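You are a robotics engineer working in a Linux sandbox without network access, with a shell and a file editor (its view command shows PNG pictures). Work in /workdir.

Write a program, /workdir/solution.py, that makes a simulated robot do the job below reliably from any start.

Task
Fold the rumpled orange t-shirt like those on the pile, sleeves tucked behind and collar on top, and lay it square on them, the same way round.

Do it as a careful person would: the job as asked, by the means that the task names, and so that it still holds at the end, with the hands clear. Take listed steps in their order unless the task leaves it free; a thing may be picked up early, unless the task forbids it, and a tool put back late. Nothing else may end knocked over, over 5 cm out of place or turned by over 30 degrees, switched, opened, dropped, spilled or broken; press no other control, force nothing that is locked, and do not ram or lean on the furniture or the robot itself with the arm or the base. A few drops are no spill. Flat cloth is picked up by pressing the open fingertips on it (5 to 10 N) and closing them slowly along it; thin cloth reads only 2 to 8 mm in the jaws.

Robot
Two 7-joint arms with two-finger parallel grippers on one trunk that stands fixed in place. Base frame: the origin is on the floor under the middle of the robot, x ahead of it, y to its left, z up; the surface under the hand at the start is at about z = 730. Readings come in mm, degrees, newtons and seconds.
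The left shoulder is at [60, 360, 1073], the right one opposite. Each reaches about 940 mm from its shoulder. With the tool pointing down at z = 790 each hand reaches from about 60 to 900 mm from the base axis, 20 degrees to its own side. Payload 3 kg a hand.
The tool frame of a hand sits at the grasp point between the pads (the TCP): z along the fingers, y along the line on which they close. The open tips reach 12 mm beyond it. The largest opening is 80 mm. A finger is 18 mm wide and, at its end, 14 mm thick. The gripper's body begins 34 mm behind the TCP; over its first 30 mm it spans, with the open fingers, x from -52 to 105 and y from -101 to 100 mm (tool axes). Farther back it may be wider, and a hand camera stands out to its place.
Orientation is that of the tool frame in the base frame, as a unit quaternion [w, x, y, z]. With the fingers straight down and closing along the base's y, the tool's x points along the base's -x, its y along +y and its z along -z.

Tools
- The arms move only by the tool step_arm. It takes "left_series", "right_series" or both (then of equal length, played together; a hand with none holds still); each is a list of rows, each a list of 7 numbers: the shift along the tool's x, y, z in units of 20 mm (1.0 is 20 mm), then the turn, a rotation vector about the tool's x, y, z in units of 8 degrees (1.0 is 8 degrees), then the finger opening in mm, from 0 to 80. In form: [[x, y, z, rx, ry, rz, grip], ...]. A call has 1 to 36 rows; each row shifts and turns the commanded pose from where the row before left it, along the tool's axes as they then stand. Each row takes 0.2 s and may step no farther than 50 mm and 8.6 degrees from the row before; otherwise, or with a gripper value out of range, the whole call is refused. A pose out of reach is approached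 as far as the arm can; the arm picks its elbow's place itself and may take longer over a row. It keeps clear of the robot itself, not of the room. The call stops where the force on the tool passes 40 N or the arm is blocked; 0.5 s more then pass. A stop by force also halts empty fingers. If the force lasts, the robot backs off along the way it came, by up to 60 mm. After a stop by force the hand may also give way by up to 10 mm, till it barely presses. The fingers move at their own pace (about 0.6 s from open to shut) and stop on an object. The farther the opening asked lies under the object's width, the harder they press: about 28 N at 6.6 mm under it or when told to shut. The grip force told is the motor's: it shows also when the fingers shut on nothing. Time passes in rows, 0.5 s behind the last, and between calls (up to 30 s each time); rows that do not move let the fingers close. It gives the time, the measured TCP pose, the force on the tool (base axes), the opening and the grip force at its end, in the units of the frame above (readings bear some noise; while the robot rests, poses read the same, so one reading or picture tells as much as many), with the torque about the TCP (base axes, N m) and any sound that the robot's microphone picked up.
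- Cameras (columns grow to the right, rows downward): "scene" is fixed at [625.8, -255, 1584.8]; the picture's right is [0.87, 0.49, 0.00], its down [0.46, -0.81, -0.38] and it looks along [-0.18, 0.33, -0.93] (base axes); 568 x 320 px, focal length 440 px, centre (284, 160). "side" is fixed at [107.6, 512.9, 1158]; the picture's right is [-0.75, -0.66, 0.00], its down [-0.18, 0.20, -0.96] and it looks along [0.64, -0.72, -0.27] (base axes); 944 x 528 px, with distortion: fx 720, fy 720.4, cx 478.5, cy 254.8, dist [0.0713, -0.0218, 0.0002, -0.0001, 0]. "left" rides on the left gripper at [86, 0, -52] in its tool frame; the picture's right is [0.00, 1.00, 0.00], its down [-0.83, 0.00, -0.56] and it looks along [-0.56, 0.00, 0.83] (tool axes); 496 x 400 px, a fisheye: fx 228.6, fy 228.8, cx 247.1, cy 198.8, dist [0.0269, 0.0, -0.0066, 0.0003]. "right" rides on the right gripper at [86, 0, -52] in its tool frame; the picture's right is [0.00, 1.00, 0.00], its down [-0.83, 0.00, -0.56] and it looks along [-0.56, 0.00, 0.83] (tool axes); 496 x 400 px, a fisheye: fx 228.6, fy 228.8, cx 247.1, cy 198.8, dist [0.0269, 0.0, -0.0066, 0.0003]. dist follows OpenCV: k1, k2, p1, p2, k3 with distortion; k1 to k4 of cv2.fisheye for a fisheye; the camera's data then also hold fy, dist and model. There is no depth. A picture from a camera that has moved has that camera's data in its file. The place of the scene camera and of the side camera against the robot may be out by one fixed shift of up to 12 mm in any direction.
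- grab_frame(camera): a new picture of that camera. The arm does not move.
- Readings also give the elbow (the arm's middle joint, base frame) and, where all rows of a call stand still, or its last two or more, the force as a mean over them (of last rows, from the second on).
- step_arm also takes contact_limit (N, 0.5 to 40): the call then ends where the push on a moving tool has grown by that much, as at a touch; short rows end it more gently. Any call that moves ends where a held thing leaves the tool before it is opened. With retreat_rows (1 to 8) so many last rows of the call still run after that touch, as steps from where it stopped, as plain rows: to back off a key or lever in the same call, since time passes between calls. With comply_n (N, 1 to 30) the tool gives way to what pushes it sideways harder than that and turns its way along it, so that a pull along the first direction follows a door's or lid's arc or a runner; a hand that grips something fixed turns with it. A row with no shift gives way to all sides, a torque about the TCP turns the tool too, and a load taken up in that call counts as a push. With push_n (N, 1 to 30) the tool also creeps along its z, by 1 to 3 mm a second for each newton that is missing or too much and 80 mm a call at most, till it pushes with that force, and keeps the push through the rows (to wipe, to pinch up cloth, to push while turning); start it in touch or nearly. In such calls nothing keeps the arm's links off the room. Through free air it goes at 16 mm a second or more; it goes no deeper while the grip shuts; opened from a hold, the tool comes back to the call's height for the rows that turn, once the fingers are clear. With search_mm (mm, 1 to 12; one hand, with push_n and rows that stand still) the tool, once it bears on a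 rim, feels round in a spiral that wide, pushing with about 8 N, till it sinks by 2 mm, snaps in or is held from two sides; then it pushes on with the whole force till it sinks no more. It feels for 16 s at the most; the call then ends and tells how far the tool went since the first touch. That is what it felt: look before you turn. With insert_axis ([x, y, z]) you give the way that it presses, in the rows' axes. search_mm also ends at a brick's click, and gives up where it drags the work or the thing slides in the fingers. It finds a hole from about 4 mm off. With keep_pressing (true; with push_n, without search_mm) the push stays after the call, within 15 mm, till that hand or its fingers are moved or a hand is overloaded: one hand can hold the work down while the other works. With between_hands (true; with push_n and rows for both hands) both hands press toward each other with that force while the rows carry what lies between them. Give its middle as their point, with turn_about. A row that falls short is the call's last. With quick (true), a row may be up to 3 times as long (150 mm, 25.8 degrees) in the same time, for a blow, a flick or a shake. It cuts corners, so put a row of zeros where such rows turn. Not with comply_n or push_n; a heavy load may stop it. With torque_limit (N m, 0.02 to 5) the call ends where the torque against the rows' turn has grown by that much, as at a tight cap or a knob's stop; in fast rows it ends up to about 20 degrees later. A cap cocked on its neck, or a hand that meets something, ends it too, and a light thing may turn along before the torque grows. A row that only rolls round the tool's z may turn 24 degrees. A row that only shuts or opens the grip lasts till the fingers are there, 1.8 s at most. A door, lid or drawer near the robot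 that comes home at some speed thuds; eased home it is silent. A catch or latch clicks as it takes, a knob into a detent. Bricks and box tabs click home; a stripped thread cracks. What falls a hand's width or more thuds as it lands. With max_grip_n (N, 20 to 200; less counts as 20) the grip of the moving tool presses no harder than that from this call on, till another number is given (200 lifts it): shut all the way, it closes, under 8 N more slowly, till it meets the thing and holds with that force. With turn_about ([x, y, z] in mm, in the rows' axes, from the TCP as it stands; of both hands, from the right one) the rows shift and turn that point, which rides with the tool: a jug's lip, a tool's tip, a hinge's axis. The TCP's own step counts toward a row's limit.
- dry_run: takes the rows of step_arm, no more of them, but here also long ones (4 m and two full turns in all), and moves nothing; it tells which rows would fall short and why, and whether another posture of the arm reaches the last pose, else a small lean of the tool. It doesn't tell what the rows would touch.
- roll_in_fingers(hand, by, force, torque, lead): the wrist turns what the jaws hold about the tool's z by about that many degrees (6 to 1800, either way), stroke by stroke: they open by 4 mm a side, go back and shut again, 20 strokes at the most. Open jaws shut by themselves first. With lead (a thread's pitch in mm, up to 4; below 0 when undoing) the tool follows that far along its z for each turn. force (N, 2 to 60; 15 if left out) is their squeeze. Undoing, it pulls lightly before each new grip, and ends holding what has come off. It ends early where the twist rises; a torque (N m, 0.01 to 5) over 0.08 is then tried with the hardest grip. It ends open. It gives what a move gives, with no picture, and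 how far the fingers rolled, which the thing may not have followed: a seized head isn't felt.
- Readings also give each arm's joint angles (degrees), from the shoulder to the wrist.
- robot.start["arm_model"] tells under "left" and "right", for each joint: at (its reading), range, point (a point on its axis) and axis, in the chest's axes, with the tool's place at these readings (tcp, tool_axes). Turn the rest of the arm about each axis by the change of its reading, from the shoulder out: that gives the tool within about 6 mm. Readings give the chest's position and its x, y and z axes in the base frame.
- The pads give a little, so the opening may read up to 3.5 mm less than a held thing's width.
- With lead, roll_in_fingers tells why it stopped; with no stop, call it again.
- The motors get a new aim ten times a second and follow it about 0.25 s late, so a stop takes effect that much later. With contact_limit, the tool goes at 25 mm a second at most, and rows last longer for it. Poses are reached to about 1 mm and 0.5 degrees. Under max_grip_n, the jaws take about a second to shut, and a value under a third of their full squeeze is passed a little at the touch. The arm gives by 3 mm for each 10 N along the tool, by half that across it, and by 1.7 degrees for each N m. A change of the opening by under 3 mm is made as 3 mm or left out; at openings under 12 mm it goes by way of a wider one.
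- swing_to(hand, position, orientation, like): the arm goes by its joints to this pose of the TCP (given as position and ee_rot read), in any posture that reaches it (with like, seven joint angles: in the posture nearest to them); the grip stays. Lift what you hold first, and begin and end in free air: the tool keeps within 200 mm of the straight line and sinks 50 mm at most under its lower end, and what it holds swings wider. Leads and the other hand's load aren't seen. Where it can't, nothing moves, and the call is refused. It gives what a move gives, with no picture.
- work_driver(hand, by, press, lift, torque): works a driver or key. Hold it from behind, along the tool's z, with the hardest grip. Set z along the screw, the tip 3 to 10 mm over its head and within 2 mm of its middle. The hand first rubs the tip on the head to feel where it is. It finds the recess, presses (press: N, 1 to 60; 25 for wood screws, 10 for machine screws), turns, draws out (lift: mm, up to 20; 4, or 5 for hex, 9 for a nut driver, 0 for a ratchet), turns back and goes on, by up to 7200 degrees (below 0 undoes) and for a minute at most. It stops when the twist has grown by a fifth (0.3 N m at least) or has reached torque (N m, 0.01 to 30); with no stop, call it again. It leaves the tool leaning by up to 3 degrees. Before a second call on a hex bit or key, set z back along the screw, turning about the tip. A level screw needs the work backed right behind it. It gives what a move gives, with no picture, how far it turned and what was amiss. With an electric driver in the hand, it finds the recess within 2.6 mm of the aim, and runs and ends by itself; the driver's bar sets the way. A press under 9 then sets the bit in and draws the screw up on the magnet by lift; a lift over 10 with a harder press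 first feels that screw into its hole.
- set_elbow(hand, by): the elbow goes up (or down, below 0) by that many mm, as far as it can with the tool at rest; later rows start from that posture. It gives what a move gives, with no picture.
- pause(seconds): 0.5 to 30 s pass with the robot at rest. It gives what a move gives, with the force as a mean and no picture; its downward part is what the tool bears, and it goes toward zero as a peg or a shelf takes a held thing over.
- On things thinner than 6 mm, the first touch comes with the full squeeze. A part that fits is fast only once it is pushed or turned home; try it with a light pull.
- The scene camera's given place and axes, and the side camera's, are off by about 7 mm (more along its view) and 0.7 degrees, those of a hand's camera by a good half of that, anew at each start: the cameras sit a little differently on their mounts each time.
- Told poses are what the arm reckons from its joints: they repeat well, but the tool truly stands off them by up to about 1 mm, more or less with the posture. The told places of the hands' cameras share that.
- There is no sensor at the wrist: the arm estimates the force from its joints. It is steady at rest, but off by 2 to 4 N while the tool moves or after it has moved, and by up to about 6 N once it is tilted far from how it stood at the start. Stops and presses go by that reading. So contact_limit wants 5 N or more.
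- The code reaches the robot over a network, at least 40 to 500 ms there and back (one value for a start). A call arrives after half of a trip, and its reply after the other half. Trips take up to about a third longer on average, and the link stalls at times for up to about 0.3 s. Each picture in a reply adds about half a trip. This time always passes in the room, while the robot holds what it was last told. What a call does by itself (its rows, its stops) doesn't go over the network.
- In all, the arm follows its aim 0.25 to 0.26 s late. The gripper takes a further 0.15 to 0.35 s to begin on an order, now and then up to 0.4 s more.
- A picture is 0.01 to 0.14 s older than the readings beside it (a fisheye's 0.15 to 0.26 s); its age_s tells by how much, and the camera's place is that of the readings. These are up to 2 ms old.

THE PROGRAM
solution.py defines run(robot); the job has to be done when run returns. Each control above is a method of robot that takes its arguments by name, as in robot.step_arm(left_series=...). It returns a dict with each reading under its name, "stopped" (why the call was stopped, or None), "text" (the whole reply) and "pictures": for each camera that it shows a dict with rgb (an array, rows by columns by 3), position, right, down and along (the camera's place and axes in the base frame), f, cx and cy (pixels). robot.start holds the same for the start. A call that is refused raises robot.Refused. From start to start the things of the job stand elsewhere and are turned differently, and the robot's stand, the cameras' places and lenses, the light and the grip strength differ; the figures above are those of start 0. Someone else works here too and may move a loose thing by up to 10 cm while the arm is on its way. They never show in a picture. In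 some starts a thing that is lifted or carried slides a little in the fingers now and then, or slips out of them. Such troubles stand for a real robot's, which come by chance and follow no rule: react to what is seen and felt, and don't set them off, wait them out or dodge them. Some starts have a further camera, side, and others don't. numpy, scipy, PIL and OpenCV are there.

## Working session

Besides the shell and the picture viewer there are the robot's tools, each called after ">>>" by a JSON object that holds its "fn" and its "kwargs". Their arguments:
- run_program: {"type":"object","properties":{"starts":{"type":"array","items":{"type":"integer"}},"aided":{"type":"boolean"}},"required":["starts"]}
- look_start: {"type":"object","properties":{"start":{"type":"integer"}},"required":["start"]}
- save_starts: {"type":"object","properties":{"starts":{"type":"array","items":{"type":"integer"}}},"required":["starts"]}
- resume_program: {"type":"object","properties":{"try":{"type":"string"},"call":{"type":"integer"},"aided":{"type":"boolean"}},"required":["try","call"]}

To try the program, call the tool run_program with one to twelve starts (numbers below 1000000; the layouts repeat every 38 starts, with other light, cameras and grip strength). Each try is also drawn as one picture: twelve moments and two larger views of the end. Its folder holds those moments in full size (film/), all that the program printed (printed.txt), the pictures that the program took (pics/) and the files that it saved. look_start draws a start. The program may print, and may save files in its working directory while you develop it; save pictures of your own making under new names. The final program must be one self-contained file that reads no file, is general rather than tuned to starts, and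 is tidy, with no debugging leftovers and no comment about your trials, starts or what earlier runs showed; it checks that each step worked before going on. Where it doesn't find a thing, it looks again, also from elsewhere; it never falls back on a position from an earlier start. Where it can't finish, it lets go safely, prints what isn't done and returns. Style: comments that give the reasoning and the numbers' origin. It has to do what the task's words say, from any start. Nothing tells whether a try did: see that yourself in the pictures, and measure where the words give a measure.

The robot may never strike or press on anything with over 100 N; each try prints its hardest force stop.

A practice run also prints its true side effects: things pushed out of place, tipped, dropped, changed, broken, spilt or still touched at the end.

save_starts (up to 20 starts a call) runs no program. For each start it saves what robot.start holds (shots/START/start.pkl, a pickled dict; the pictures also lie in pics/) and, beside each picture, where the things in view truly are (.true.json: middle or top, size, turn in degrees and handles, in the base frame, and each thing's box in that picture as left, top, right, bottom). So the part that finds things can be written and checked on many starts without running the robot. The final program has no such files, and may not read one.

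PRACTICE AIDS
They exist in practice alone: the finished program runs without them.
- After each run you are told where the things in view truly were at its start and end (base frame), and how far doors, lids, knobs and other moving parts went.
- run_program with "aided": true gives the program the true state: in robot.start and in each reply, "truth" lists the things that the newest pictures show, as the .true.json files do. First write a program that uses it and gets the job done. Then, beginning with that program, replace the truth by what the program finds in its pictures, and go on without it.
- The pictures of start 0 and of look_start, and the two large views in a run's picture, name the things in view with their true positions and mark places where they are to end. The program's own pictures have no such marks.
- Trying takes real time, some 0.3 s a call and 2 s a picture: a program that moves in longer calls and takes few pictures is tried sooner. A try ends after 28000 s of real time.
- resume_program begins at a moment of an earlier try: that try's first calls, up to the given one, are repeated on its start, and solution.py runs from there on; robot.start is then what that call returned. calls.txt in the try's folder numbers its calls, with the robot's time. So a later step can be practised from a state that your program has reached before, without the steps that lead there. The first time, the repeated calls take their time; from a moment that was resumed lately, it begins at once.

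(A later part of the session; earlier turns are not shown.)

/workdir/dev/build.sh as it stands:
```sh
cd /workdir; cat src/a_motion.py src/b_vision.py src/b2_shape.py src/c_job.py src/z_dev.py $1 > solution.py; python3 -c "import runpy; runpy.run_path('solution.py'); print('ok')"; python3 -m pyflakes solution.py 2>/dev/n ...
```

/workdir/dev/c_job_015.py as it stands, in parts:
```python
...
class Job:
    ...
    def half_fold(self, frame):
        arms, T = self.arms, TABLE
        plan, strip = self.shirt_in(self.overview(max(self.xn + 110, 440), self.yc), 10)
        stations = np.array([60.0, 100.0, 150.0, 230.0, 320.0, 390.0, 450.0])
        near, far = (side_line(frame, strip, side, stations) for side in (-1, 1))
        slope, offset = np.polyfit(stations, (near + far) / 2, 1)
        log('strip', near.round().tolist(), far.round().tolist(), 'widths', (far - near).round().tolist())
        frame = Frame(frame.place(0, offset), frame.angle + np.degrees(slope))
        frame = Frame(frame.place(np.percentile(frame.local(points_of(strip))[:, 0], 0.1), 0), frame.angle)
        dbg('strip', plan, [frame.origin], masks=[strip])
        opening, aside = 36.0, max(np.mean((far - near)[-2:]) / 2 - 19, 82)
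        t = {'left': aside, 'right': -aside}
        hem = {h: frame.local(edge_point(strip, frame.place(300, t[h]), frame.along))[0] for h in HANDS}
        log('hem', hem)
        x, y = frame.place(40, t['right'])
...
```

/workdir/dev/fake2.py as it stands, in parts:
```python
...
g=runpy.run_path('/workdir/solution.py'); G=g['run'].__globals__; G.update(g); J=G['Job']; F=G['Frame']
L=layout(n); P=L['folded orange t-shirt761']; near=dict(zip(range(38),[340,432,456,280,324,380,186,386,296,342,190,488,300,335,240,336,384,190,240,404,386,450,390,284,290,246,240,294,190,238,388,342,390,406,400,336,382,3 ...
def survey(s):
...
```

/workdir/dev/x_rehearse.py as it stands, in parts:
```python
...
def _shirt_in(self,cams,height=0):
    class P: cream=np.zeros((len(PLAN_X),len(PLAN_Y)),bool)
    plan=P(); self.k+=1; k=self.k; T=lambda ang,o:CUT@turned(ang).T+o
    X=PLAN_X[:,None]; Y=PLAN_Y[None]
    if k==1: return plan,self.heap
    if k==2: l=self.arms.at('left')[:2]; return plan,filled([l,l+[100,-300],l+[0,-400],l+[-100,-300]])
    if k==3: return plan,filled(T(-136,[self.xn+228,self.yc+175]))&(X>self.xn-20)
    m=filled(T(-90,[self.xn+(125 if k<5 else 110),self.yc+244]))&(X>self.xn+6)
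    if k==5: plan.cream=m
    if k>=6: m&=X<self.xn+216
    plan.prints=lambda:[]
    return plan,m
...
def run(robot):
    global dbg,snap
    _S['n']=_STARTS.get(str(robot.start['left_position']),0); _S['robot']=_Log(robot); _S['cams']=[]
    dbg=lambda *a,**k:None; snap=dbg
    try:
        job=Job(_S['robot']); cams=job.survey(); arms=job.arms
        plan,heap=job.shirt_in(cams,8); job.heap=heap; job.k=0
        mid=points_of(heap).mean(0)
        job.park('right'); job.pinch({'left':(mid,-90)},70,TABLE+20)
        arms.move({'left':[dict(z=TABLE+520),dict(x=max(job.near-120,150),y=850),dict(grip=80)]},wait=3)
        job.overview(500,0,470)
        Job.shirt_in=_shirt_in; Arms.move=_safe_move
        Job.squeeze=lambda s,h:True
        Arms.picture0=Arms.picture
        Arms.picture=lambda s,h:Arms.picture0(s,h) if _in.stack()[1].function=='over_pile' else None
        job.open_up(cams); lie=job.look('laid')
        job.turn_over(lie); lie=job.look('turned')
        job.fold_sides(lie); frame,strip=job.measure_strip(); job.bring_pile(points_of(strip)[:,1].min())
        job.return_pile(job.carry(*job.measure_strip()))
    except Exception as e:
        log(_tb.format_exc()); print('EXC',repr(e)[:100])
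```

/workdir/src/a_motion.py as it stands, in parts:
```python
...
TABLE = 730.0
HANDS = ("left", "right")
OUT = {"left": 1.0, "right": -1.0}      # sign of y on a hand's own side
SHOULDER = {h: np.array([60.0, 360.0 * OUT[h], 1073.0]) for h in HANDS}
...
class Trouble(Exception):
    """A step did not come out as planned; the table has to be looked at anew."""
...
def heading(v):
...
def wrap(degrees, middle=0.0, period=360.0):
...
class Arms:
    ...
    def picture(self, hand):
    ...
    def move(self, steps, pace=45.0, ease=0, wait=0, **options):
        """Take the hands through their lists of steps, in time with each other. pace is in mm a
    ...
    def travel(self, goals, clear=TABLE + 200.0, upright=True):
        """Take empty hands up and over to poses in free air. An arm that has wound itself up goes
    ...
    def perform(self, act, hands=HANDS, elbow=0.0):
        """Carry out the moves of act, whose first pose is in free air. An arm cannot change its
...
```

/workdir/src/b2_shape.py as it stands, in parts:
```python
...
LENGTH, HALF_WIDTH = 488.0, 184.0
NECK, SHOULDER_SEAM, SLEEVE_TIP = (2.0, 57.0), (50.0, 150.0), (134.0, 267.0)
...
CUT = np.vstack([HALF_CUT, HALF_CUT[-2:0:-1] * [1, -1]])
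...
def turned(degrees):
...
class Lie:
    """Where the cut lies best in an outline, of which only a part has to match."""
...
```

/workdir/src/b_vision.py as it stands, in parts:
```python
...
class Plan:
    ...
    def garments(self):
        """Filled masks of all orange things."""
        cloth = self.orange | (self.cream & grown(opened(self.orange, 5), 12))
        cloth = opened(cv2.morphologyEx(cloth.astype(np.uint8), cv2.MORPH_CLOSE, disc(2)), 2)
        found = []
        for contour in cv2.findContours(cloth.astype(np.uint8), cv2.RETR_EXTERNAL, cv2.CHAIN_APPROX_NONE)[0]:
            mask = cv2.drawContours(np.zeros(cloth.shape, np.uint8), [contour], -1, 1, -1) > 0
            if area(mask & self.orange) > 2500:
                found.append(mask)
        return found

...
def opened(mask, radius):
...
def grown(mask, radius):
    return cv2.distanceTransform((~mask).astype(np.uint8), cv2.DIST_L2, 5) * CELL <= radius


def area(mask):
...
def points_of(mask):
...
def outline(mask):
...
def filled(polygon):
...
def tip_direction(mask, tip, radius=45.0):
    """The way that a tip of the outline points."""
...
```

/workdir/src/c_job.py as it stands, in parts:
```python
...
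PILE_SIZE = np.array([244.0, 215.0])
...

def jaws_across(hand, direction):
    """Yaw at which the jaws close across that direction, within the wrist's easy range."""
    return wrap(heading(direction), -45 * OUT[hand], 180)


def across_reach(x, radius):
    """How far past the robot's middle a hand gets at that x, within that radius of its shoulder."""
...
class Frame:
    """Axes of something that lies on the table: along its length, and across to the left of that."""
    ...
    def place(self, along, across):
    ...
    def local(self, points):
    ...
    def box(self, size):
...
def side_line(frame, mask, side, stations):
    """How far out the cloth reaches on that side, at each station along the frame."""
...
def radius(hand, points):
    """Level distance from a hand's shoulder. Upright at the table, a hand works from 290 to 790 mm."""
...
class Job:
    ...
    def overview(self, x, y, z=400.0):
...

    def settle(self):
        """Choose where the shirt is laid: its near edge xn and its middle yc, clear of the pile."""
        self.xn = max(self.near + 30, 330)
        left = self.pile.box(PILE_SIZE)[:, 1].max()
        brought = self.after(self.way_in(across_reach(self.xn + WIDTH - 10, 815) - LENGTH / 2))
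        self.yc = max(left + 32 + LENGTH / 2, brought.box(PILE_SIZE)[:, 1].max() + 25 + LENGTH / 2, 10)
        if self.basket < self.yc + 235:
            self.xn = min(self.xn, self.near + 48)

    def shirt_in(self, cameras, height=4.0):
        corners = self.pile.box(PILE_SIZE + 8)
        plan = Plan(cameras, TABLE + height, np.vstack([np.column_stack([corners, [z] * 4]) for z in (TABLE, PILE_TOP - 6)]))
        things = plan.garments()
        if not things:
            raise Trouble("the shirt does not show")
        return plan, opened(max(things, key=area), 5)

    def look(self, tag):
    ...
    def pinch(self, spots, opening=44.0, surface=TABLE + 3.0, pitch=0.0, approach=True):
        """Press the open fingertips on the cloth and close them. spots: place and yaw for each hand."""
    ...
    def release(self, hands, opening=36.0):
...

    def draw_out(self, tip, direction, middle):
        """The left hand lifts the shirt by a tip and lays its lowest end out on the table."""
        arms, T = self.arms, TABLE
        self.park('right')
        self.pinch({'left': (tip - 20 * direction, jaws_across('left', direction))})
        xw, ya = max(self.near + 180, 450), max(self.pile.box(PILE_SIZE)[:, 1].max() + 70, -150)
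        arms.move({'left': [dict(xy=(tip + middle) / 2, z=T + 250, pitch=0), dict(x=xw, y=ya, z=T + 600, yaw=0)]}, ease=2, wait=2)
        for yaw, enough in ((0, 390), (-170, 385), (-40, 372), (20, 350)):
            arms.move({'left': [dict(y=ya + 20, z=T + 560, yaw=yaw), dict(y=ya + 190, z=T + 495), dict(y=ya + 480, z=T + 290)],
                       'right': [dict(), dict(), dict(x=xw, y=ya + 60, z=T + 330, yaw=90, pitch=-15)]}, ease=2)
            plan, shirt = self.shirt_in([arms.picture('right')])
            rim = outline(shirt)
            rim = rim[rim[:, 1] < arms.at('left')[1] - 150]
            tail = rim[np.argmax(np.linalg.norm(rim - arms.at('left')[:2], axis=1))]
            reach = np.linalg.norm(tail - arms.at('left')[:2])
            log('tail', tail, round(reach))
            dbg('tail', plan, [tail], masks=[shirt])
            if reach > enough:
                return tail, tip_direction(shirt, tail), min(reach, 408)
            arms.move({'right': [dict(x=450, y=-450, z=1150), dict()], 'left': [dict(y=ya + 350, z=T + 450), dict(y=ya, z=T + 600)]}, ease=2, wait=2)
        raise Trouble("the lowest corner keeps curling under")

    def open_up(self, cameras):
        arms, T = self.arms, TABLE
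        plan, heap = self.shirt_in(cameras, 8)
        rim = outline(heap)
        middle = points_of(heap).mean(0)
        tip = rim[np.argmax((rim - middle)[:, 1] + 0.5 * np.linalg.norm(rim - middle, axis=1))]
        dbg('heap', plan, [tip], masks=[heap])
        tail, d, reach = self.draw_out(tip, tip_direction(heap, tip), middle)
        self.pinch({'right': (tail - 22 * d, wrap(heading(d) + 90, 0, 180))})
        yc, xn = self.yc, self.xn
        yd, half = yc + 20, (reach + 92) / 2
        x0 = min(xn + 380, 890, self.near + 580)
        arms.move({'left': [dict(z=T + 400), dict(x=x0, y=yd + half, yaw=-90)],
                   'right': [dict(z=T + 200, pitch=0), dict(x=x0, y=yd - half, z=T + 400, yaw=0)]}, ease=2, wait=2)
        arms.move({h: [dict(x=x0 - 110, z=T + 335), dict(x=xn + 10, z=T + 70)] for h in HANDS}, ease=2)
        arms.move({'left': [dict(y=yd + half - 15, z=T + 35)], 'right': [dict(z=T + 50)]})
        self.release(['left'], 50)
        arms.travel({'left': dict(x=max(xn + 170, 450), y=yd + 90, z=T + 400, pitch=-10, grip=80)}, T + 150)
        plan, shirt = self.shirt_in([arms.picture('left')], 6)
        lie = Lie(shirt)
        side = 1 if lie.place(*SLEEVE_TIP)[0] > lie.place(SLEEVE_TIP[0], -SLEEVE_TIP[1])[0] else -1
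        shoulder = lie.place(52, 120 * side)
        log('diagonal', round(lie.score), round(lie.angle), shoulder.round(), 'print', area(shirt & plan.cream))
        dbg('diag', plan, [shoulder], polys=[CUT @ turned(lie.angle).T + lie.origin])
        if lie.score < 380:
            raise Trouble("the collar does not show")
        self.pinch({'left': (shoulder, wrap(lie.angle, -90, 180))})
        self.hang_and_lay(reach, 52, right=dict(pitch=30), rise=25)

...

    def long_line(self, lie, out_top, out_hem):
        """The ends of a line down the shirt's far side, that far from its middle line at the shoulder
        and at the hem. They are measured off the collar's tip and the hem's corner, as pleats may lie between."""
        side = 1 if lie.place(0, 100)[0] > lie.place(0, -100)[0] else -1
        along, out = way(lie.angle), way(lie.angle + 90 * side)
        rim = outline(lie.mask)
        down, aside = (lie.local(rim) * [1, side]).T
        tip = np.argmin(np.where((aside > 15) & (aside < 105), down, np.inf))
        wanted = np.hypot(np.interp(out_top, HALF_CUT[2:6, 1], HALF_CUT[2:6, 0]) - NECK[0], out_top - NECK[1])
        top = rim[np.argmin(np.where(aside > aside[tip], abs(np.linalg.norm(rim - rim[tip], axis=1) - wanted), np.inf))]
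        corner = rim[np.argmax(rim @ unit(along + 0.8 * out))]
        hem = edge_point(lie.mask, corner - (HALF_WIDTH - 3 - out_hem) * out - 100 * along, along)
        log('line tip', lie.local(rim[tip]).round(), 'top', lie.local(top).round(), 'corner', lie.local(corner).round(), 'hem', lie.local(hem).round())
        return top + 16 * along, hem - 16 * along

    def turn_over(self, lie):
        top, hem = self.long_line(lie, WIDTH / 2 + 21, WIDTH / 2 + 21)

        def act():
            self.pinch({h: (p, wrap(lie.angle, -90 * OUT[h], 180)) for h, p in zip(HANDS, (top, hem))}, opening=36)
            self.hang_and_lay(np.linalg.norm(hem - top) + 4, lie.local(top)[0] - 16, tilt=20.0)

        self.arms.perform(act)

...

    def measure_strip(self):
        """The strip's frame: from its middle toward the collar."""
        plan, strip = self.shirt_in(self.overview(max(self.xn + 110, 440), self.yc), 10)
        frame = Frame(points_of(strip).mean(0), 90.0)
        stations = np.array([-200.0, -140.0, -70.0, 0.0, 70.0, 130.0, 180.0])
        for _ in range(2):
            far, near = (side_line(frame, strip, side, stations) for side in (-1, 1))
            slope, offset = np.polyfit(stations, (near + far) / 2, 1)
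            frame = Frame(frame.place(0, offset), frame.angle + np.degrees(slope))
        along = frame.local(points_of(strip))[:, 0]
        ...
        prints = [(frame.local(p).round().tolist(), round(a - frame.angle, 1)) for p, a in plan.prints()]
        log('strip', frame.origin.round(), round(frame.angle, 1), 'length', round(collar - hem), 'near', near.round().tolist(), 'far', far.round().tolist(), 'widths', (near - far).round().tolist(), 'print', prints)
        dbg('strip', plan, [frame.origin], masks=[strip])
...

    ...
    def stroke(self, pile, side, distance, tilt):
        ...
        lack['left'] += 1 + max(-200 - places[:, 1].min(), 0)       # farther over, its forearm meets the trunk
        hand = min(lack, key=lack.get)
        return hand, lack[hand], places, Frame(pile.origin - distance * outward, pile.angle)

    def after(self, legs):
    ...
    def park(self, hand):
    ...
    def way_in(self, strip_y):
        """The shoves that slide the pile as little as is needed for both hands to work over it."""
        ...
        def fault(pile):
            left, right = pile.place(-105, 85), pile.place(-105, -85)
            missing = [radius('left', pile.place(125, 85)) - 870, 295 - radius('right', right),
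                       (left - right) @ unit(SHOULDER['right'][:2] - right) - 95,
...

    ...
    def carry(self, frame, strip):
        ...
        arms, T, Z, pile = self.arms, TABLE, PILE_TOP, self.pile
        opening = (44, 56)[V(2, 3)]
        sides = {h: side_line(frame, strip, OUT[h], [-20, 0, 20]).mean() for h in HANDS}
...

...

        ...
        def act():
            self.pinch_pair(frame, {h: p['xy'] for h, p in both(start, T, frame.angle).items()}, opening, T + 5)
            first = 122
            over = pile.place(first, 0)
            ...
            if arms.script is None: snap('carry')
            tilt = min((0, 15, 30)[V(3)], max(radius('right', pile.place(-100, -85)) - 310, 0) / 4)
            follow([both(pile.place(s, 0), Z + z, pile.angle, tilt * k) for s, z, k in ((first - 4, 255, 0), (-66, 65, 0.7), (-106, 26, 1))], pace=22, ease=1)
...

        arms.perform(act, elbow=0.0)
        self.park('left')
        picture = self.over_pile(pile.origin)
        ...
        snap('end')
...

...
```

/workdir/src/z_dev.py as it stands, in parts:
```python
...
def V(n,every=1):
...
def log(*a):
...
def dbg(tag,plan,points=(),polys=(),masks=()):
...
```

View /workdir/view/a.jpg

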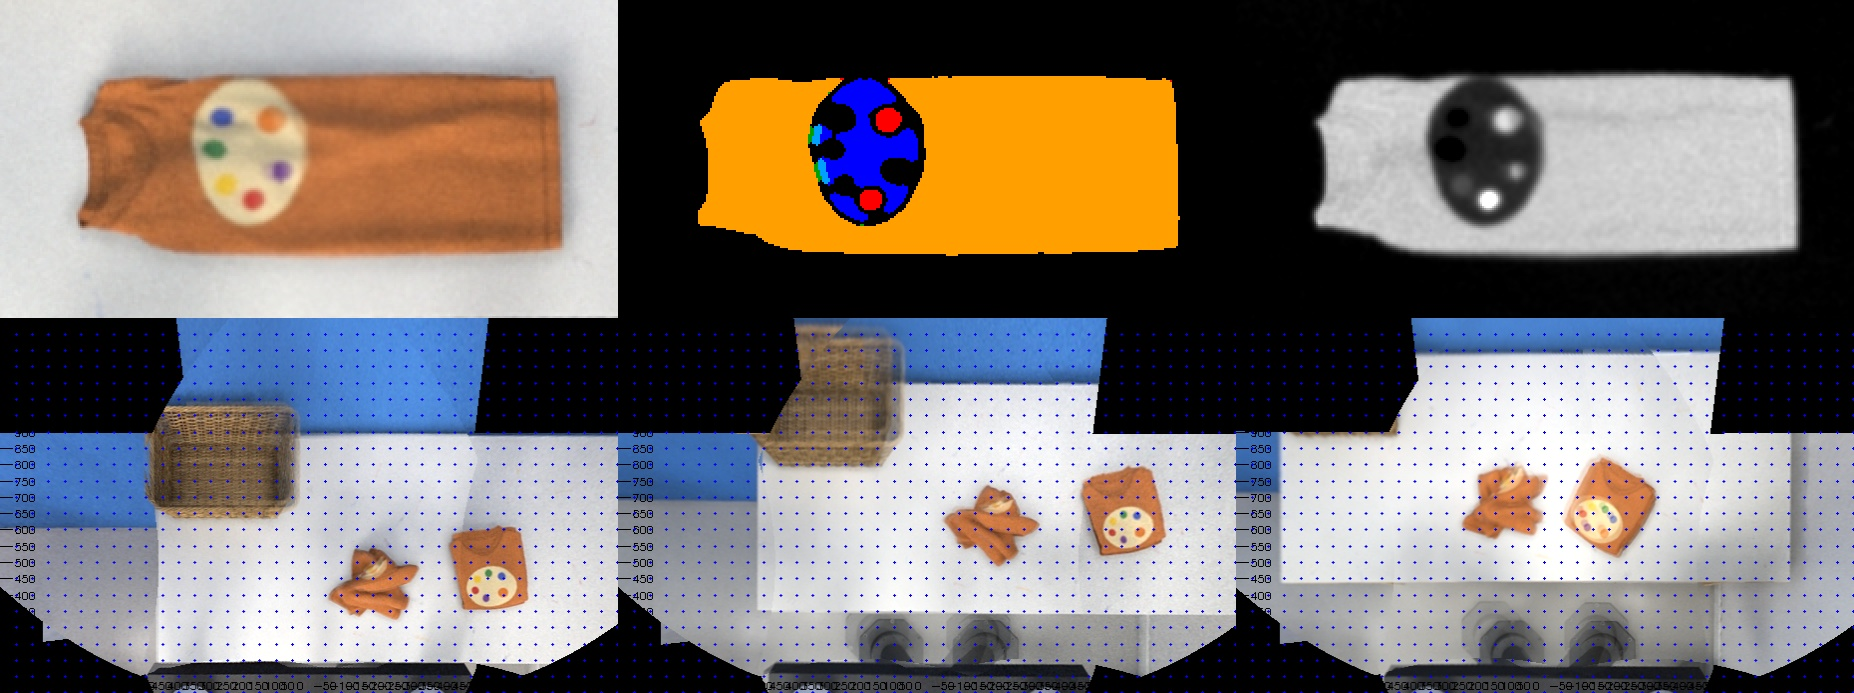

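```bash
cd /workdir && cp src/c_job.py dev/c_job_016.py && python3 - <<'EOF'
s=open('src/b_vision.py').read()
s=s.replace('''        cloth = self.orange | (self.cream & grown(opened(self.orange, 5), 12))
''','''        printed = grown(self.cream & grown(opened(self.orange, 5), 40), 10) & (self.yellow > 0.17)
        cloth = self.orange | printed
''')
open('src/b_vision.py','w').write(s)

s=open('src/c_job.py').read()
a=s.index("    def settle(self):"); b=s.index("    def shirt_in(")
s=s[:a]+'''    def settle(self):
        """Choose where the shirt is laid: its near edge xn and its middle yc, clear of the pile."""
        self.xn = max(self.near + 30, 330)
        brought = self.after(self.way_in(min(across_reach(self.xn + 30, 800), 300) - LENGTH / 2))
        self.yc = max(self.pile_left() + 32 + LENGTH / 2, brought.box(PILE_SIZE)[:, 1].max() + 25 + LENGTH / 2, 10)
        if self.basket < self.yc + 300:
            self.xn = min(self.xn, self.near + 48)

    def pile_left(self):
        return self.pile.box(PILE_SIZE)[:, 1].max()

'''+s[b:]

a=s.index("    def draw_out("); b=s.index("    def long_line(")
s=s[:a]+'''    def draw_out(self, tip, shirt, yaw):
        """The left hand lifts the shirt by a tip, so that the corner farthest from it hangs lowest,
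        and lays it down as a rope, that corner on the left. Gives the rope, and its ends for each hand."""
        arms, T = self.arms, TABLE
        direction = tip_direction(shirt, tip)
        self.park('right')
        self.pinch({'left': (tip - 20 * direction, wrap(heading(direction), -70, 180))})
        x, y = max(self.near + 180, 450), max(self.pile_left() + 70, -230)
        arms.move({'left': [dict(xy=(tip + points_of(shirt).mean(0)) / 2, z=T + 250, pitch=0), dict(x=x, y=y + 720, z=T + 600, yaw=max(yaw, -165))]}, ease=2, wait=2)
        arms.move({'left': [dict(y=y + 700, z=T + 560), dict(y=y + 530, z=T + 495, yaw=yaw), dict(y=y + 240, z=T + 290), dict(y=y, z=T + 30)]}, ease=2)
        self.release(['left'])
        arms.move({'left': [dict(y=y - 20, z=T + 36), dict(z=T + 150)]})
        plan, rope = self.shirt_in(self.overview(x, y + 280), 6)
        rim = outline(rope)
        tail = rim[np.argmax(np.linalg.norm(rim - [x, y], axis=1))]
        ends = {'left': tail, 'right': rim[np.argmax(np.linalg.norm(rim - tail, axis=1))]}
        reach = np.linalg.norm(tail - [x, y])
        log('rope', ends, 'reach', round(reach), 'length', round(np.linalg.norm(tail - ends['right'])))
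        dbg('rope', plan, list(ends.values()), masks=[rope])
        return rope, ends, reach

    def open_up(self, cameras):
        arms, T = self.arms, TABLE
        plan, shirt = self.shirt_in(cameras, 8)
        rim = outline(shirt)
        middle = points_of(shirt).mean(0)
        tip = rim[np.argmax((rim - middle)[:, 1] + 0.5 * np.linalg.norm(rim - middle, axis=1))]
        dbg('heap', plan, [tip], masks=[shirt])
        for yaw, enough, next_end in ((-180, 515, 'right'), (-10, 510, 'left'), (-180, 500, 'left'), (-180, 480, None)):
            shirt, ends, reach = self.draw_out(tip, shirt, yaw)
            if reach > enough:
                break
            tip = ends.get(next_end)
        else:
            raise Trouble("the lowest corner keeps curling under")
        ways = {h: tip_direction(shirt, ends[h]) for h in HANDS}
        spots = {h: ends[h] - 21 * ways[h] for h in HANDS}
        yc, xn = self.yc, self.xn
        yd, half = yc + 20, (np.linalg.norm(spots['left'] - spots['right']) - 20) / 2
        x0 = min(xn + 380, 890, self.near + 580)

        def act():
            self.pinch({'left': (spots['left'], wrap(heading(ways['left']) + 90, 0, 180)), 'right': (spots['right'], wrap(heading(ways['right']), 90, 180))})
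            arms.move({h: [dict(z=T + 200, pitch=0), dict(x=x0, y=yd + half * OUT[h], z=T + 400, yaw=(90 if h == 'right' else 0))] for h in HANDS}, ease=2, wait=2)
            arms.move({h: [dict(x=x0 - 110, z=T + 335), dict(x=xn + 10, z=T + 70)] for h in HANDS}, ease=2)
            arms.move({'right': [dict(y=yd - half + 15, z=T + 35)], 'left': [dict(z=T + 50)]})

        arms.perform(act)
        self.release(['right'], 50)
        arms.travel({'right': dict(x=max(xn + 170, 450), y=yd - 90, z=T + 400, pitch=-10, grip=80)}, T + 150)
        plan, shirt = self.shirt_in([arms.picture('right')], 6)
        lie = Lie(shirt)
        side = 1 if lie.place(*SLEEVE_TIP)[0] > lie.place(SLEEVE_TIP[0], -SLEEVE_TIP[1])[0] else -1
        shoulder = lie.place(52, 120 * side)
        log('diagonal', round(lie.score), round(lie.angle), shoulder.round(), 'print', area(shirt & plan.cream))
        dbg('diag', plan, [shoulder], polys=[CUT @ turned(lie.angle).T + lie.origin])
        if lie.score < 380 or abs(wrap(lie.angle - 135)) > 35:
            raise Trouble("the collar does not show on the right")
        self.pinch({'right': (shoulder, wrap(lie.angle, 90, 180))})
        self.hang_and_lay(min(reach - 135, 408), 52, left=dict(pitch=30), rise=25)

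    def hang_and_lay(self, span, top, left={}, rise=0.0, tilt=0.0):
        arms, T, xn = self.arms, TABLE, self.xn
        drop = 395.0
        y = {'right': self.yc - LENGTH / 2 + top, 'left': self.yc - LENGTH / 2 + top + span}
        x0 = {h: min(xn + 465, self.near + 575, 60 + np.sqrt(890 ** 2 - (y[h] - SHOULDER[h][1]) ** 2)) for h in HANDS}
        dz = {'right': 0.0, 'left': rise}
        more = {'right': {}, 'left': left}
        arms.move({h: [dict(z=T + 130), dict(x=x0[h] - 130, y=y[h], z=T + drop + 20 + dz[h], **{**dict(yaw=-90 * OUT[h], pitch=0), **more[h]}), dict(x=x0[h])] for h in HANDS}, ease=2, wait=3)
        arms.move({h: [dict(x=x0[h] - 10, z=T + drop + dz[h]), dict(x=xn + 45, z=T + 50 + dz[h] / 2, pitch=more[h].get('pitch', 0) / 2),
                       dict(x=xn + 8 - dz[h] / 2, z=T + 28, roll=np.clip((radius(h, [xn, y[h]]) - 310) / 5, 0, tilt) * OUT[h], pitch=0)] for h in HANDS}, ease=2)
        self.release(HANDS)

'''+s[b:]

a=s.index("    def turn_over("); b=s.index("    def measure_strip(")
s=s[:a]+'''    def pinch_line(self, lie, top, hem):
        self.pinch({h: (p, wrap(lie.angle, -90 * OUT[h], 180)) for h, p in zip(HANDS, (hem, top))}, opening=36)

    def turn_over(self, lie):
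        top, hem = self.long_line(lie, 125, 125)

        def act():
            self.pinch_line(lie, top, hem)
            self.hang_and_lay(np.linalg.norm(hem - top) + 4, lie.local(top)[0], tilt=20.0)

        self.arms.perform(act)

    def fold_sides(self, lie):
        """Hang the shirt by the line of its far fold and lay it down in a zigzag: the near side face down,
        then the middle back over it, face up, with the far side trailing under."""
        arms, T = self.arms, TABLE
        width = dict(zip(('right', 'left'), ((195, 195), (195, 170), (180, 165), (210, 180))[V(4)]))
        top, hem = self.long_line(lie, width['right'] / 2 + 8, width['left'] / 2 + 6)
        y = {'right': self.yc - LENGTH / 2 + lie.local(top)[0]}
        y['left'] = y['right'] + np.linalg.norm(hem - top) + 4
        xs = {h: self.xn + 108 - width[h] / 2 for h in HANDS}
        turn = {h: width[h] + 17 for h in HANDS}
        lean = 15
        log('zigzag', width)

        def act():
            self.pinch_line(lie, top, hem)
            x0 = {h: xs[h] + 397 - turn[h] for h in HANDS}
            arms.move({h: [dict(z=T + 130), dict(x=x0[h] - 40, y=y[h], z=T + 425, yaw=-90 * OUT[h], pitch=0), dict(x=x0[h])] for h in HANDS}, ease=2, wait=4)
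            arms.move({h: [dict(x=x0[h] - 5, z=T + 385), dict(x=xs[h], z=T + turn[h])] for h in HANDS}, pace=30, ease=2, wait=1)
            arms.move({h: [dict(x=xs[h] + width[h] / 2 + 7, z=T + turn[h] / 2 + 22, roll=-lean / 2 * OUT[h]),
                           dict(x=xs[h] + width[h] - 7, z=T + 24, roll=-lean * OUT[h])] for h in HANDS}, pace=25, ease=2)
            self.release(HANDS, 30)
            arms.move({h: [dict(x=xs[h] + width[h] + 11, z=T + 26), dict(x=xs[h] + width[h] + 23, z=T + 60)] for h in HANDS}, pace=15)

        arms.perform(act)

'''+s[b:]
s=s.replace("frame = Frame(points_of(strip).mean(0), 90.0)","frame = Frame(points_of(strip).mean(0), -90.0)")
s=s.replace("far, near = (side_line(frame, strip, side, stations) for side in (-1, 1))\n            slope","near, far = (side_line(frame, strip, side, stations) for side in (-1, 1))\n            slope")
s=s.replace("'widths', (near - far)","'widths', (far - near)")

s=s.replace('''        hand = min(lack, key=lack.get)
''','''        lack = {h: lack[h] + 5 * max(lack[h] - 50, 0) for h in HANDS}   # leaning more, the hand's body meets the pile
        hand = min(lack, key=lack.get)
''')
s=s.replace('''            missing = [radius('left', pile.place(125, 85)) - 870, 295 - radius('right', right),''','''            along, across = pile.local(self.pile.origin)
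            back = max(radius('right', pile.place(-160, t)) for t in (0, across)) if along > 18 else np.inf
            missing = [radius('left', pile.place(FIRST(), 85)) - 905, 295 - radius('right', right), 335 - back,''')
s=s.replace("first = 122","first = FIRST()")
s=s.replace("opening = (44, 56)[V(2, 3)]","opening = 44")
s=s.replace("tilt = min((0, 15, 30)[V(3)], max(","tilt = min(15, max(")
s=s.replace("        arms.perform(act, elbow=0.0)\n        self.park('left')","        log('carry', FIRST(), 'half', half)\n        arms.perform(act, elbow=0.5)\n        self.park('left')")
s=s.replace("def jaws_across(","def FIRST():\n    return (150, 175, 200)[V(3)]\n\n\ndef jaws_across(")
s=s.replace('''        if lie.score < 380:
            raise Trouble("not open")
        if lie.face_up:
            break''','''        if lie.score < 380:
            raise Trouble("not open")
        if lie.face_up:
            break''')
open('src/c_job.py','w').write(s)

s=open('dev/x_rehearse.py').read()
a=s.index("    if k==2:"); b=s.index("    plan.prints=")
s=s[:a]+'''    if k==2: x,y=max(self.near+180,450),max(self.pile_left()+70,-230); return plan,filled([[x,y-15],[x+100,y+300],[x,y+550],[x-100,y+300]])
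    if k==3: return plan,filled(T(136,[self.xn+228,self.yc-135]))&(X>self.xn-20)
    m=filled(T(90,[self.xn+125,self.yc-244]))&(X>self.xn+6)
    if k==4: plan.cream=m
    if k>=5: m&=X<self.xn+206
'''+s[b:]
s=s.replace("        job.turn_over(lie); lie=job.look('turned')\n","")
open('dev/x_rehearse.py','w').write(s)
s=open('dev/fake2.py').read()
s=s.replace("P=L['folded orange t-shirt761']","P=max((t for k,t in L.items() if 'folded' in k),key=lambda t:t['centre'][2])")
open('dev/fake2.py','w').write(s)
EOF
sh dev/build.sh dev/x_rehearse.py && for n in 0 1 2 3 6 7 10 11 13 16 26 28 21 22 32 33; do python3 dev/fake2.py $n 2>&1 | sed 's/np.float64//g; s/\.[0-9]*//g' | cut -c1-250; done; python3 /tmp/t.py
```

```text
ok
/workdir/solutionpy:367: RuntimeWarning: overflow encountered in multiply
  return cv2distanceTransform((~mask)astype(npuint8), cv2DIST_L2, 5) * CELL <= radius
0 | route 190 [(-41, 120)] | near 340 yc 100 xn 370 | route 190 [(-41, 120)] | route 0 [] | route 309 [(90, (78)), (180, (90))] | route 161 [(180, (90))] | route 0 []
/workdir/solutionpy:367: RuntimeWarning: overflow encountered in multiply
  return cv2distanceTransform((~mask)astype(npuint8), cv2DIST_L2, 5) * CELL <= radius
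1 | route 270 [(-90, 200)] | near 432 yc 218 xn 462 | route 270 [(-90, 200)] | route 0 [] | route 270 [(90, (200))] | route 0 []
/workdir/solutionpy:367: RuntimeWarning: overflow encountered in multiply
  return cv2distanceTransform((~mask)astype(npuint8), cv2DIST_L2, 5) * CELL <= radius
2 | route 385 [(0, 120)] | near 456 yc 273 xn 486 | route 385 [(0, 120)] | route 0 [] | route 190 [(180, (120))] | route 0 []
/workdir/solutionpy:367: RuntimeWarning: overflow encountered in multiply
  return cv2distanceTransform((~mask)astype(npuint8), cv2DIST_L2, 5) * CELL <= radius
3 | route 190 [(-90, 120)] | near 280 yc 102 xn 328 | route 190 [(-90, 120)] | route 0 [] | route 190 [(90, (120))] | route 0 []
/workdir/solutionpy:367: RuntimeWarning: overflow encountered in multiply
  return cv2distanceTransform((~mask)astype(npuint8), cv2DIST_L2, 5) * CELL <= radius
6 | route 270 [(-90, 200)] | near 186 yc 53 xn 234 | route 270 [(-90, 200)] | route 0 [] | route 270 [(90, (200))] | route 0 []
/workdir/solutionpy:367: RuntimeWarning: overflow encountered in multiply
  return cv2distanceTransform((~mask)astype(npuint8), cv2DIST_L2, 5) * CELL <= radius
7 | route 270 [(-41, 200)] | near 386 yc 293 xn 416 | route 270 [(-41, 200)] | route 0 [] | route 422 [(90, (131)), (180, (150))] | route 221 [(180, (150))] | route 0 []
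/workdir/solutionpy:367: RuntimeWarning: overflow encountered in multiply
  return cv2distanceTransform((~mask)astype(npuint8), cv2DIST_L2, 5) * CELL <= radius
10 | route 353 [(-90, 120), (180, 80)] | near 190 yc 187 xn 238 | route 353 [(-90, 120), (180, 80)] | route 163 [(180, 80)] | route 0 [] | route 340 [(0, (79)), (90, (120))] | route 190 [(90, (120))] | route 0 []
11 | route 1758 [(-41, 120), (0, 160)] | near 488 yc 307 xn 518 | route 1165 [(-41, 140), (0, 140)] | route 831 [(0, 140)] | route 0 [] | route 488 [(90, (91)), (180, (245))] | route 316 [(180, (245))] | route 0 []
/workdir/solutionpy:367: RuntimeWarning: overflow encountered in multiply
  return cv2distanceTransform((~mask)astype(npuint8), cv2DIST_L2, 5) * CELL <= radius
13 | route 330 [(-90, 260)] | near 335 yc 69 xn 365 | route 330 [(-90, 260)] | route 0 [] | route 330 [(90, (260))] | route 0 []
/workdir/solutionpy:367: RuntimeWarning: overflow encountered in multiply
  return cv2distanceTransform((~mask)astype(npuint8), cv2DIST_L2, 5) * CELL <= radius
16 | route 170 [(-90, 100)] | near 384 yc 54 xn 414 | route 170 [(-90, 100)] | route 0 [] | route 170 [(90, (100))] | route 0 []
/workdir/solutionpy:367: RuntimeWarning: overflow encountered in multiply
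  return cv2distanceTransform((~mask)astype(npuint8), cv2DIST_L2, 5) * CELL <= radius
26 | route 0 [] | near 240 yc 158 xn 288 | route 0 []
28 | route 206 [(180, 100)] | near 190 yc 197 xn 238 | route 206 [(180, 100)] | route 0 [] | route 170 [(0, (100))] | route 0 []
/workdir/solutionpy:367: RuntimeWarning: overflow encountered in multiply
  return cv2distanceTransform((~mask)astype(npuint8), cv2DIST_L2, 5) * CELL <= radius
21 | route 270 [(-90, 200)] | near 450 yc 195 xn 480 | route 270 [(-90, 200)] | route 0 [] | route 270 [(90, (200))] | route 0 []
/workdir/solutionpy:367: RuntimeWarning: overflow encountered in multiply
  return cv2distanceTransform((~mask)astype(npuint8), cv2DIST_L2, 5) * CELL <= radius
22 | route 400 [(-41, 120), (0, 140)] | near 390 yc 263 xn 420 | route 400 [(-41, 120), (0, 140)] | route 210 [(0, 140)] | route 0 [] | route 449 [(90, (78)), (180, (230))] | route 301 [(180, (230))] | route 0 []
/workdir/solutionpy:367: RuntimeWarning: overflow encountered in multiply
  return cv2distanceTransform((~mask)astype(npuint8), cv2DIST_L2, 5) * CELL <= radius
32 | route 469 [(-41, 140), (0, 180)] | near 390 yc 199 xn 420 | route 469 [(-41, 140), (0, 180)] | route 259 [(0, 180)] | route 0 [] | route 600 [(90, (91)), (180, (285))] | route 438 [(180, (285))] | route 0 []
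/workdir/solutionpy:367: RuntimeWarning: overflow encountered in multiply
  return cv2distanceTransform((~mask)astype(npuint8), cv2DIST_L2, 5) * CELL <= radius
33 | route 400 [(-41, 120), (0, 140)] | near 406 yc 253 xn 436 | route 400 [(-41, 120), (0, 140)] | route 210 [(0, 140)] | route 0 [] | route 449 [(90, (78)), (180, (230))] | route 301 [(180, (230))] | route 0 []
[38480.0, 80772.0]
```

```bash
cd /workdir && sed -i 's/cv2.DIST_L2, 5) \* CELL <= radius/cv2.DIST_L2, 5) <= radius \/ CELL/' src/b_vision.py && sh dev/build.sh
```

```text
ok
```

>>> {"fn": "run_program", "kwargs": {"starts": [0,1,2,3,6,7,10,11,13,16,26,28], "aided": true}}

```text
start 0: the program ran to its end; ended at 307 s after 126 calls; force stops 0; side effects: none; picture: runs/017_start0/film.png
truly, at the start (base frame, mm): orange t-shirt middle [641.0, -54.0, 756.0], its own corners (two of the hem, then the upper outer ends) [[585.0, -73.0, 736.0], [614.0, -28.0, 732.0], [649.0, -88.0, 731.0], [650.0, 91.0, 737.0]], the middle of its top edge [684.0, -19.0, 732.0], 20% lying open; folded orange t-shirt middle [686.0, -355.0, 761.0], turned -89.0 degrees; folded orange t-shirt middle [684.0, -363.0, 740.0], turned -92.0 degrees
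truly, at the end (base frame, mm): orange t-shirt middle [677.0, -353.0, 783.0], its own corners (two of the hem, then the upper outer ends) [[796.0, -242.0, 756.0], [765.0, -423.0, 781.0], [746.0, -380.0, 782.0], [757.0, -344.0, 777.0]], the middle of its top edge [796.0, -355.0, 772.0], 31% lying open; folded orange t-shirt middle [678.0, -354.0, 761.0], turned -91.0 degrees; folded orange t-shirt middle [682.0, -356.0, 740.0], turned -92.0 degrees

start 1: the program ran to its end; ended at 84 s after 35 calls; force stops 0; side effects: shirt is still touched; picture: runs/017_start1/film.png
truly, at the start (base frame, mm): orange t-shirt middle [646.0, -4.0, 756.0], its own corners (two of the hem, then the upper outer ends) [[600.0, -43.0, 736.0], [611.0, 10.0, 732.0], [665.0, -33.0, 731.0], [600.0, 134.0, 737.0]], the middle of its top edge [672.0, 44.0, 732.0], 20% lying open; folded orange t-shirt middle [703.0, -377.0, 761.0], turned -59.0 degrees; folded orange t-shirt middle [706.0, -384.0, 740.0], turned -62.0 degrees
truly, at the end (base frame, mm): orange t-shirt middle [565.0, 230.0, 739.0], its own corners (two of the hem, then the upper outer ends) [[701.0, 270.0, 737.0], [486.0, 477.0, 767.0], [753.0, 353.0, 731.0], [504.0, -24.0, 731.0]], the middle of its top edge [674.0, 88.0, 732.0], 57% lying open; wash basket middle [995.0, 510.0, 795.0], turned -90.0 degrees
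EXC Trouble('a pinch caught nothing')

start 2: the program ran to its end; ended at 72 s after 29 calls; force stops 1, the hardest at 40 N; side effects: shirt is still touched; picture: runs/017_start2/film.png
truly, at the start (base frame, mm): orange t-shirt middle [684.0, 121.0, 756.0], its own corners (two of the hem, then the upper outer ends) [[643.0, 77.0, 736.0], [648.0, 130.0, 732.0], [706.0, 94.0, 731.0], [621.0, 253.0, 737.0]], the middle of its top edge [704.0, 172.0, 732.0], 20% lying open; folded orange t-shirt middle [668.0, -204.0, 761.0], turned -118.0 degrees; folded orange t-shirt middle [662.0, -206.0, 740.0], turned -121.0 degrees
truly, at the end (base frame, mm): orange t-shirt middle [545.0, 304.0, 739.0], its own corners (two of the hem, then the upper outer ends) [[678.0, 347.0, 756.0], [483.0, 555.0, 761.0], [719.0, 424.0, 731.0], [450.0, 44.0, 731.0]], the middle of its top edge [645.0, 158.0, 732.0], 56% lying open
EXC Trouble('a move fell short: stopped in row 12 (right hand): the force on the tool passed its limit a

start 3: the program ran to its end; ended at 93 s after 41 calls; force stops 1, the hardest at 40 N; side effects: none; picture: runs/017_start3/film.png
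truly, at the start (base frame, mm): orange t-shirt middle [551.0, -83.0, 756.0], its own corners (two of the hem, then the upper outer ends) [[493.0, -95.0, 736.0], [528.0, -54.0, 732.0], [554.0, -117.0, 731.0], [578.0, 61.0, 737.0]], the middle of its top edge [598.0, -53.0, 732.0], 20% lying open; folded orange t-shirt middle [583.0, -421.0, 761.0], turned -72.0 degrees; folded orange t-shirt middle [585.0, -422.0, 740.0], turned -74.0 degrees; wash basket middle [845.0, 360.0, 795.0], turned -90.0 degrees
truly, at the end (base frame, mm): orange t-shirt middle [418.0, 62.0, 741.0], its own corners (two of the hem, then the upper outer ends) [[380.0, 7.0, 762.0], [343.0, 292.0, 753.0], [462.0, 8.0, 742.0], [643.0, -33.0, 731.0]], the middle of its top edge [425.0, -119.0, 732.0], 42% lying open
EXC Trouble('not open')

start 6: the program ran to its end; ended at 222 s after 97 calls; force stops 0; side effects: none; picture: runs/017_start6/film.png
truly, at the start (base frame, mm): orange t-shirt middle [441.0, -205.0, 756.0], its own corners (two of the hem, then the upper outer ends) [[393.0, -241.0, 736.0], [407.0, -189.0, 732.0], [458.0, -235.0, 731.0], [403.0, -63.0, 737.0]], the middle of its top edge [470.0, -158.0, 732.0], 21% lying open; folded orange t-shirt middle [484.0, -540.0, 761.0], turned -80.0 degrees; folded orange t-shirt middle [486.0, -541.0, 740.0], turned -83.0 degrees
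truly, at the end (base frame, mm): orange t-shirt middle [487.0, -537.0, 782.0], its own corners (two of the hem, then the upper outer ends) [[570.0, -450.0, 776.0], [625.0, -620.0, 752.0], [542.0, -537.0, 777.0], [559.0, -527.0, 779.0]], the middle of its top edge [600.0, -537.0, 779.0], 31% lying open; folded orange t-shirt middle [486.0, -529.0, 761.0], turned -80.0 degrees; folded orange t-shirt middle [489.0, -529.0, 740.0], turned -82.0 degrees

start 7: the program ran to its end; ended at 58 s after 29 calls; force stops 1, the hardest at 40 N; side effects: shirt is still touched; picture: runs/017_start7/film.png
truly, at the start (base frame, mm): orange t-shirt middle [606.0, -45.0, 756.0], its own corners (two of the hem, then the upper outer ends) [[546.0, -48.0, 736.0], [587.0, -13.0, 732.0], [603.0, -80.0, 731.0], [654.0, 93.0, 737.0]], the middle of its top edge [656.0, -23.0, 732.0], 20% lying open; folded orange t-shirt middle [614.0, -321.0, 761.0], turned -121.0 degrees; folded orange t-shirt middle [609.0, -323.0, 740.0], turned -123.0 degrees
truly, at the end (base frame, mm): orange t-shirt middle [512.0, 306.0, 738.0], its own corners (two of the hem, then the upper outer ends) [[640.0, 353.0, 738.0], [438.0, 551.0, 767.0], [672.0, 435.0, 731.0], [454.0, 57.0, 748.0]], the middle of its top edge [624.0, 170.0, 732.0], 57% lying open; wash basket middle [945.0, 460.0, 795.0], turned -90.0 degrees
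EXC Trouble('a move fell short: stopped in row 12 (right hand): the force on the tool passed its limit a

start 10: the program ran to its end; ended at 253 s after 114 calls; force stops 0; side effects: none; picture: runs/017_start10/film.png
truly, at the start (base frame, mm): orange t-shirt middle [430.0, 43.0, 756.0], its own corners (two of the hem, then the upper outer ends) [[376.0, 18.0, 736.0], [400.0, 66.0, 732.0], [441.0, 10.0, 731.0], [422.0, 189.0, 737.0]], the middle of its top edge [468.0, 83.0, 732.0], 21% lying open; folded orange t-shirt middle [381.0, -311.0, 761.0], turned -93.0 degrees; wash basket middle [745.0, 560.0, 795.0], turned -90.0 degrees; folded orange t-shirt middle [378.0, -322.0, 740.0], turned -96.0 degrees
truly, at the end (base frame, mm): orange t-shirt middle [384.0, -310.0, 782.0], its own corners (two of the hem, then the upper outer ends) [[520.0, -221.0, 752.0], [526.0, -398.0, 750.0], [424.0, -277.0, 777.0], [443.0, -331.0, 786.0]], the middle of its top edge [467.0, -322.0, 778.0], 30% lying open; folded orange t-shirt middle [382.0, -303.0, 761.0], turned -88.0 degrees; folded orange t-shirt middle [386.0, -308.0, 740.0], turned -89.0 degrees

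start 11: the program ran to its end; ended at 71 s after 32 calls; force stops 1, the hardest at 40 N; side effects: shirt is still touched; picture: runs/017_start11/film.png
truly, at the start (base frame, mm): orange t-shirt middle [741.0, 81.0, 756.0], its own corners (two of the hem, then the upper outer ends) [[696.0, 42.0, 736.0], [706.0, 94.0, 732.0], [761.0, 52.0, 731.0], [693.0, 219.0, 737.0]], the middle of its top edge [767.0, 130.0, 732.0], 20% lying open; folded orange t-shirt middle [801.0, -301.0, 761.0], turned -118.0 degrees; folded orange t-shirt middle [795.0, -303.0, 740.0], turned -121.0 degrees
truly, at the end (base frame, mm): orange t-shirt middle [586.0, 330.0, 739.0], its own corners (two of the hem, then the upper outer ends) [[737.0, 388.0, 742.0], [533.0, 567.0, 766.0], [750.0, 446.0, 731.0], [547.0, 75.0, 734.0]], the middle of its top edge [670.0, 180.0, 732.0], 54% lying open; wash basket middle [1045.0, 560.0, 795.0], turned -90.0 degrees
EXC Trouble('a move fell short: out of reach')

start 13: the program ran to its end; ended at 62 s after 28 calls; force stops 0; side effects: shirt is still touched; picture: runs/017_start13/film.png
truly, at the start (base frame, mm): orange t-shirt middle [615.0, -205.0, 756.0], its own corners (two of the hem, then the upper outer ends) [[558.0, -219.0, 736.0], [591.0, -177.0, 732.0], [620.0, -239.0, 731.0], [635.0, -60.0, 737.0]], the middle of its top edge [661.0, -173.0, 732.0], 20% lying open; folded orange t-shirt middle [650.0, -586.0, 761.0], turned -74.0 degrees; folded orange t-shirt middle [652.0, -588.0, 740.0], turned -77.0 degrees
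truly, at the end (base frame, mm): orange t-shirt middle [449.0, 102.0, 742.0], its own corners (two of the hem, then the upper outer ends) [[584.0, 160.0, 736.0], [370.0, 354.0, 757.0], [603.0, 210.0, 731.0], [386.0, -152.0, 743.0]], the middle of its top edge [520.0, -35.0, 733.0], 50% lying open
EXC Trouble('the collar does not show on the right')

start 16: the program ran to its end; ended at 279 s after 119 calls; force stops 0; side effects: none; picture: runs/017_start16/film.png
truly, at the start (base frame, mm): orange t-shirt middle [721.0, -154.0, 756.0], its own corners (two of the hem, then the upper outer ends) [[661.0, -153.0, 736.0], [704.0, -121.0, 732.0], [716.0, -189.0, 731.0], [779.0, -20.0, 737.0]], the middle of its top edge [773.0, -136.0, 732.0], 20% lying open; folded orange t-shirt middle [568.0, -424.0, 761.0], turned -89.0 degrees; folded orange t-shirt middle [566.0, -433.0, 740.0], turned -92.0 degrees
truly, at the end (base frame, mm): orange t-shirt middle [573.0, -432.0, 789.0], its own corners (two of the hem, then the upper outer ends) [[652.0, -418.0, 779.0], [649.0, -485.0, 775.0], [632.0, -441.0, 788.0], [643.0, -418.0, 795.0]], the middle of its top edge [708.0, -426.0, 785.0], 30% lying open; folded orange t-shirt middle [567.0, -419.0, 761.0], turned -88.0 degrees; folded orange t-shirt middle [565.0, -423.0, 740.0], turned -90.0 degrees

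start 26: the program ran to its end; ended at 51 s after 26 calls; force stops 2, the hardest at 40 N; side effects: shirt is still touched; picture: runs/017_start26/film.png
truly, at the start (base frame, mm): orange t-shirt middle [557.0, 51.0, 756.0], its own corners (two of the hem, then the upper outer ends) [[499.0, 35.0, 736.0], [531.0, 79.0, 732.0], [562.0, 17.0, 731.0], [573.0, 197.0, 737.0]], the middle of its top edge [601.0, 85.0, 732.0], 20% lying open; folded orange t-shirt middle [479.0, -245.0, 761.0], turned -80.0 degrees; folded orange t-shirt middle [481.0, -246.0, 740.0], turned -83.0 degrees
truly, at the end (base frame, mm): orange t-shirt middle [432.0, 222.0, 743.0], its own corners (two of the hem, then the upper outer ends) [[394.0, 280.0, 752.0], [472.0, 475.0, 732.0], [465.0, 313.0, 731.0], [459.0, -66.0, 745.0]], the middle of its top edge [489.0, 192.0, 731.0], 43% lying open; folded orange t-shirt middle [479.0, -245.0, 761.0], turned -80.0 degrees; folded orange t-shirt middle [481.0, -246.0, 740.0], turned -83.0 degrees; wash basket middle [795.0, 510.0, 795.0], turned -90.0 degrees
EXC Trouble('a pinch caught nothing')

start 28: the program ran to its end; ended at 230 s after 118 calls; force stops 1, the hardest at 40 N; side effects: shirt pile was pushed out of place; picture: runs/017_start28/film.png
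truly, at the start (base frame, mm): orange t-shirt middle [441.0, 58.0, 756.0], its own corners (two of the hem, then the upper outer ends) [[381.0, 55.0, 736.0], [422.0, 90.0, 732.0], [438.0, 23.0, 731.0], [490.0, 195.0, 737.0]], the middle of its top edge [491.0, 80.0, 732.0], 20% lying open; folded orange t-shirt middle [391.0, -209.0, 761.0], turned -102.0 degrees; folded orange t-shirt middle [388.0, -221.0, 740.0], turned -105.0 degrees
truly, at the end (base frame, mm): orange t-shirt middle [352.0, 302.0, 738.0], its own corners (two of the hem, then the upper outer ends) [[381.0, 549.0, 732.0], [337.0, 547.0, 732.0], [396.0, 214.0, 731.0], [329.0, 155.0, 737.0]], the middle of its top edge [337.0, 83.0, 732.0], 53% lying open; wash basket middle [745.0, 560.0, 795.0], turned -90.0 degrees; folded orange t-shirt middle [414.0, -93.0, 761.0], turned -99.0 degrees; folded orange t-shirt middle [411.0, -106.0, 740.0], turned -102.0 degrees
EXC Trouble('a move fell short: out of reach')
```

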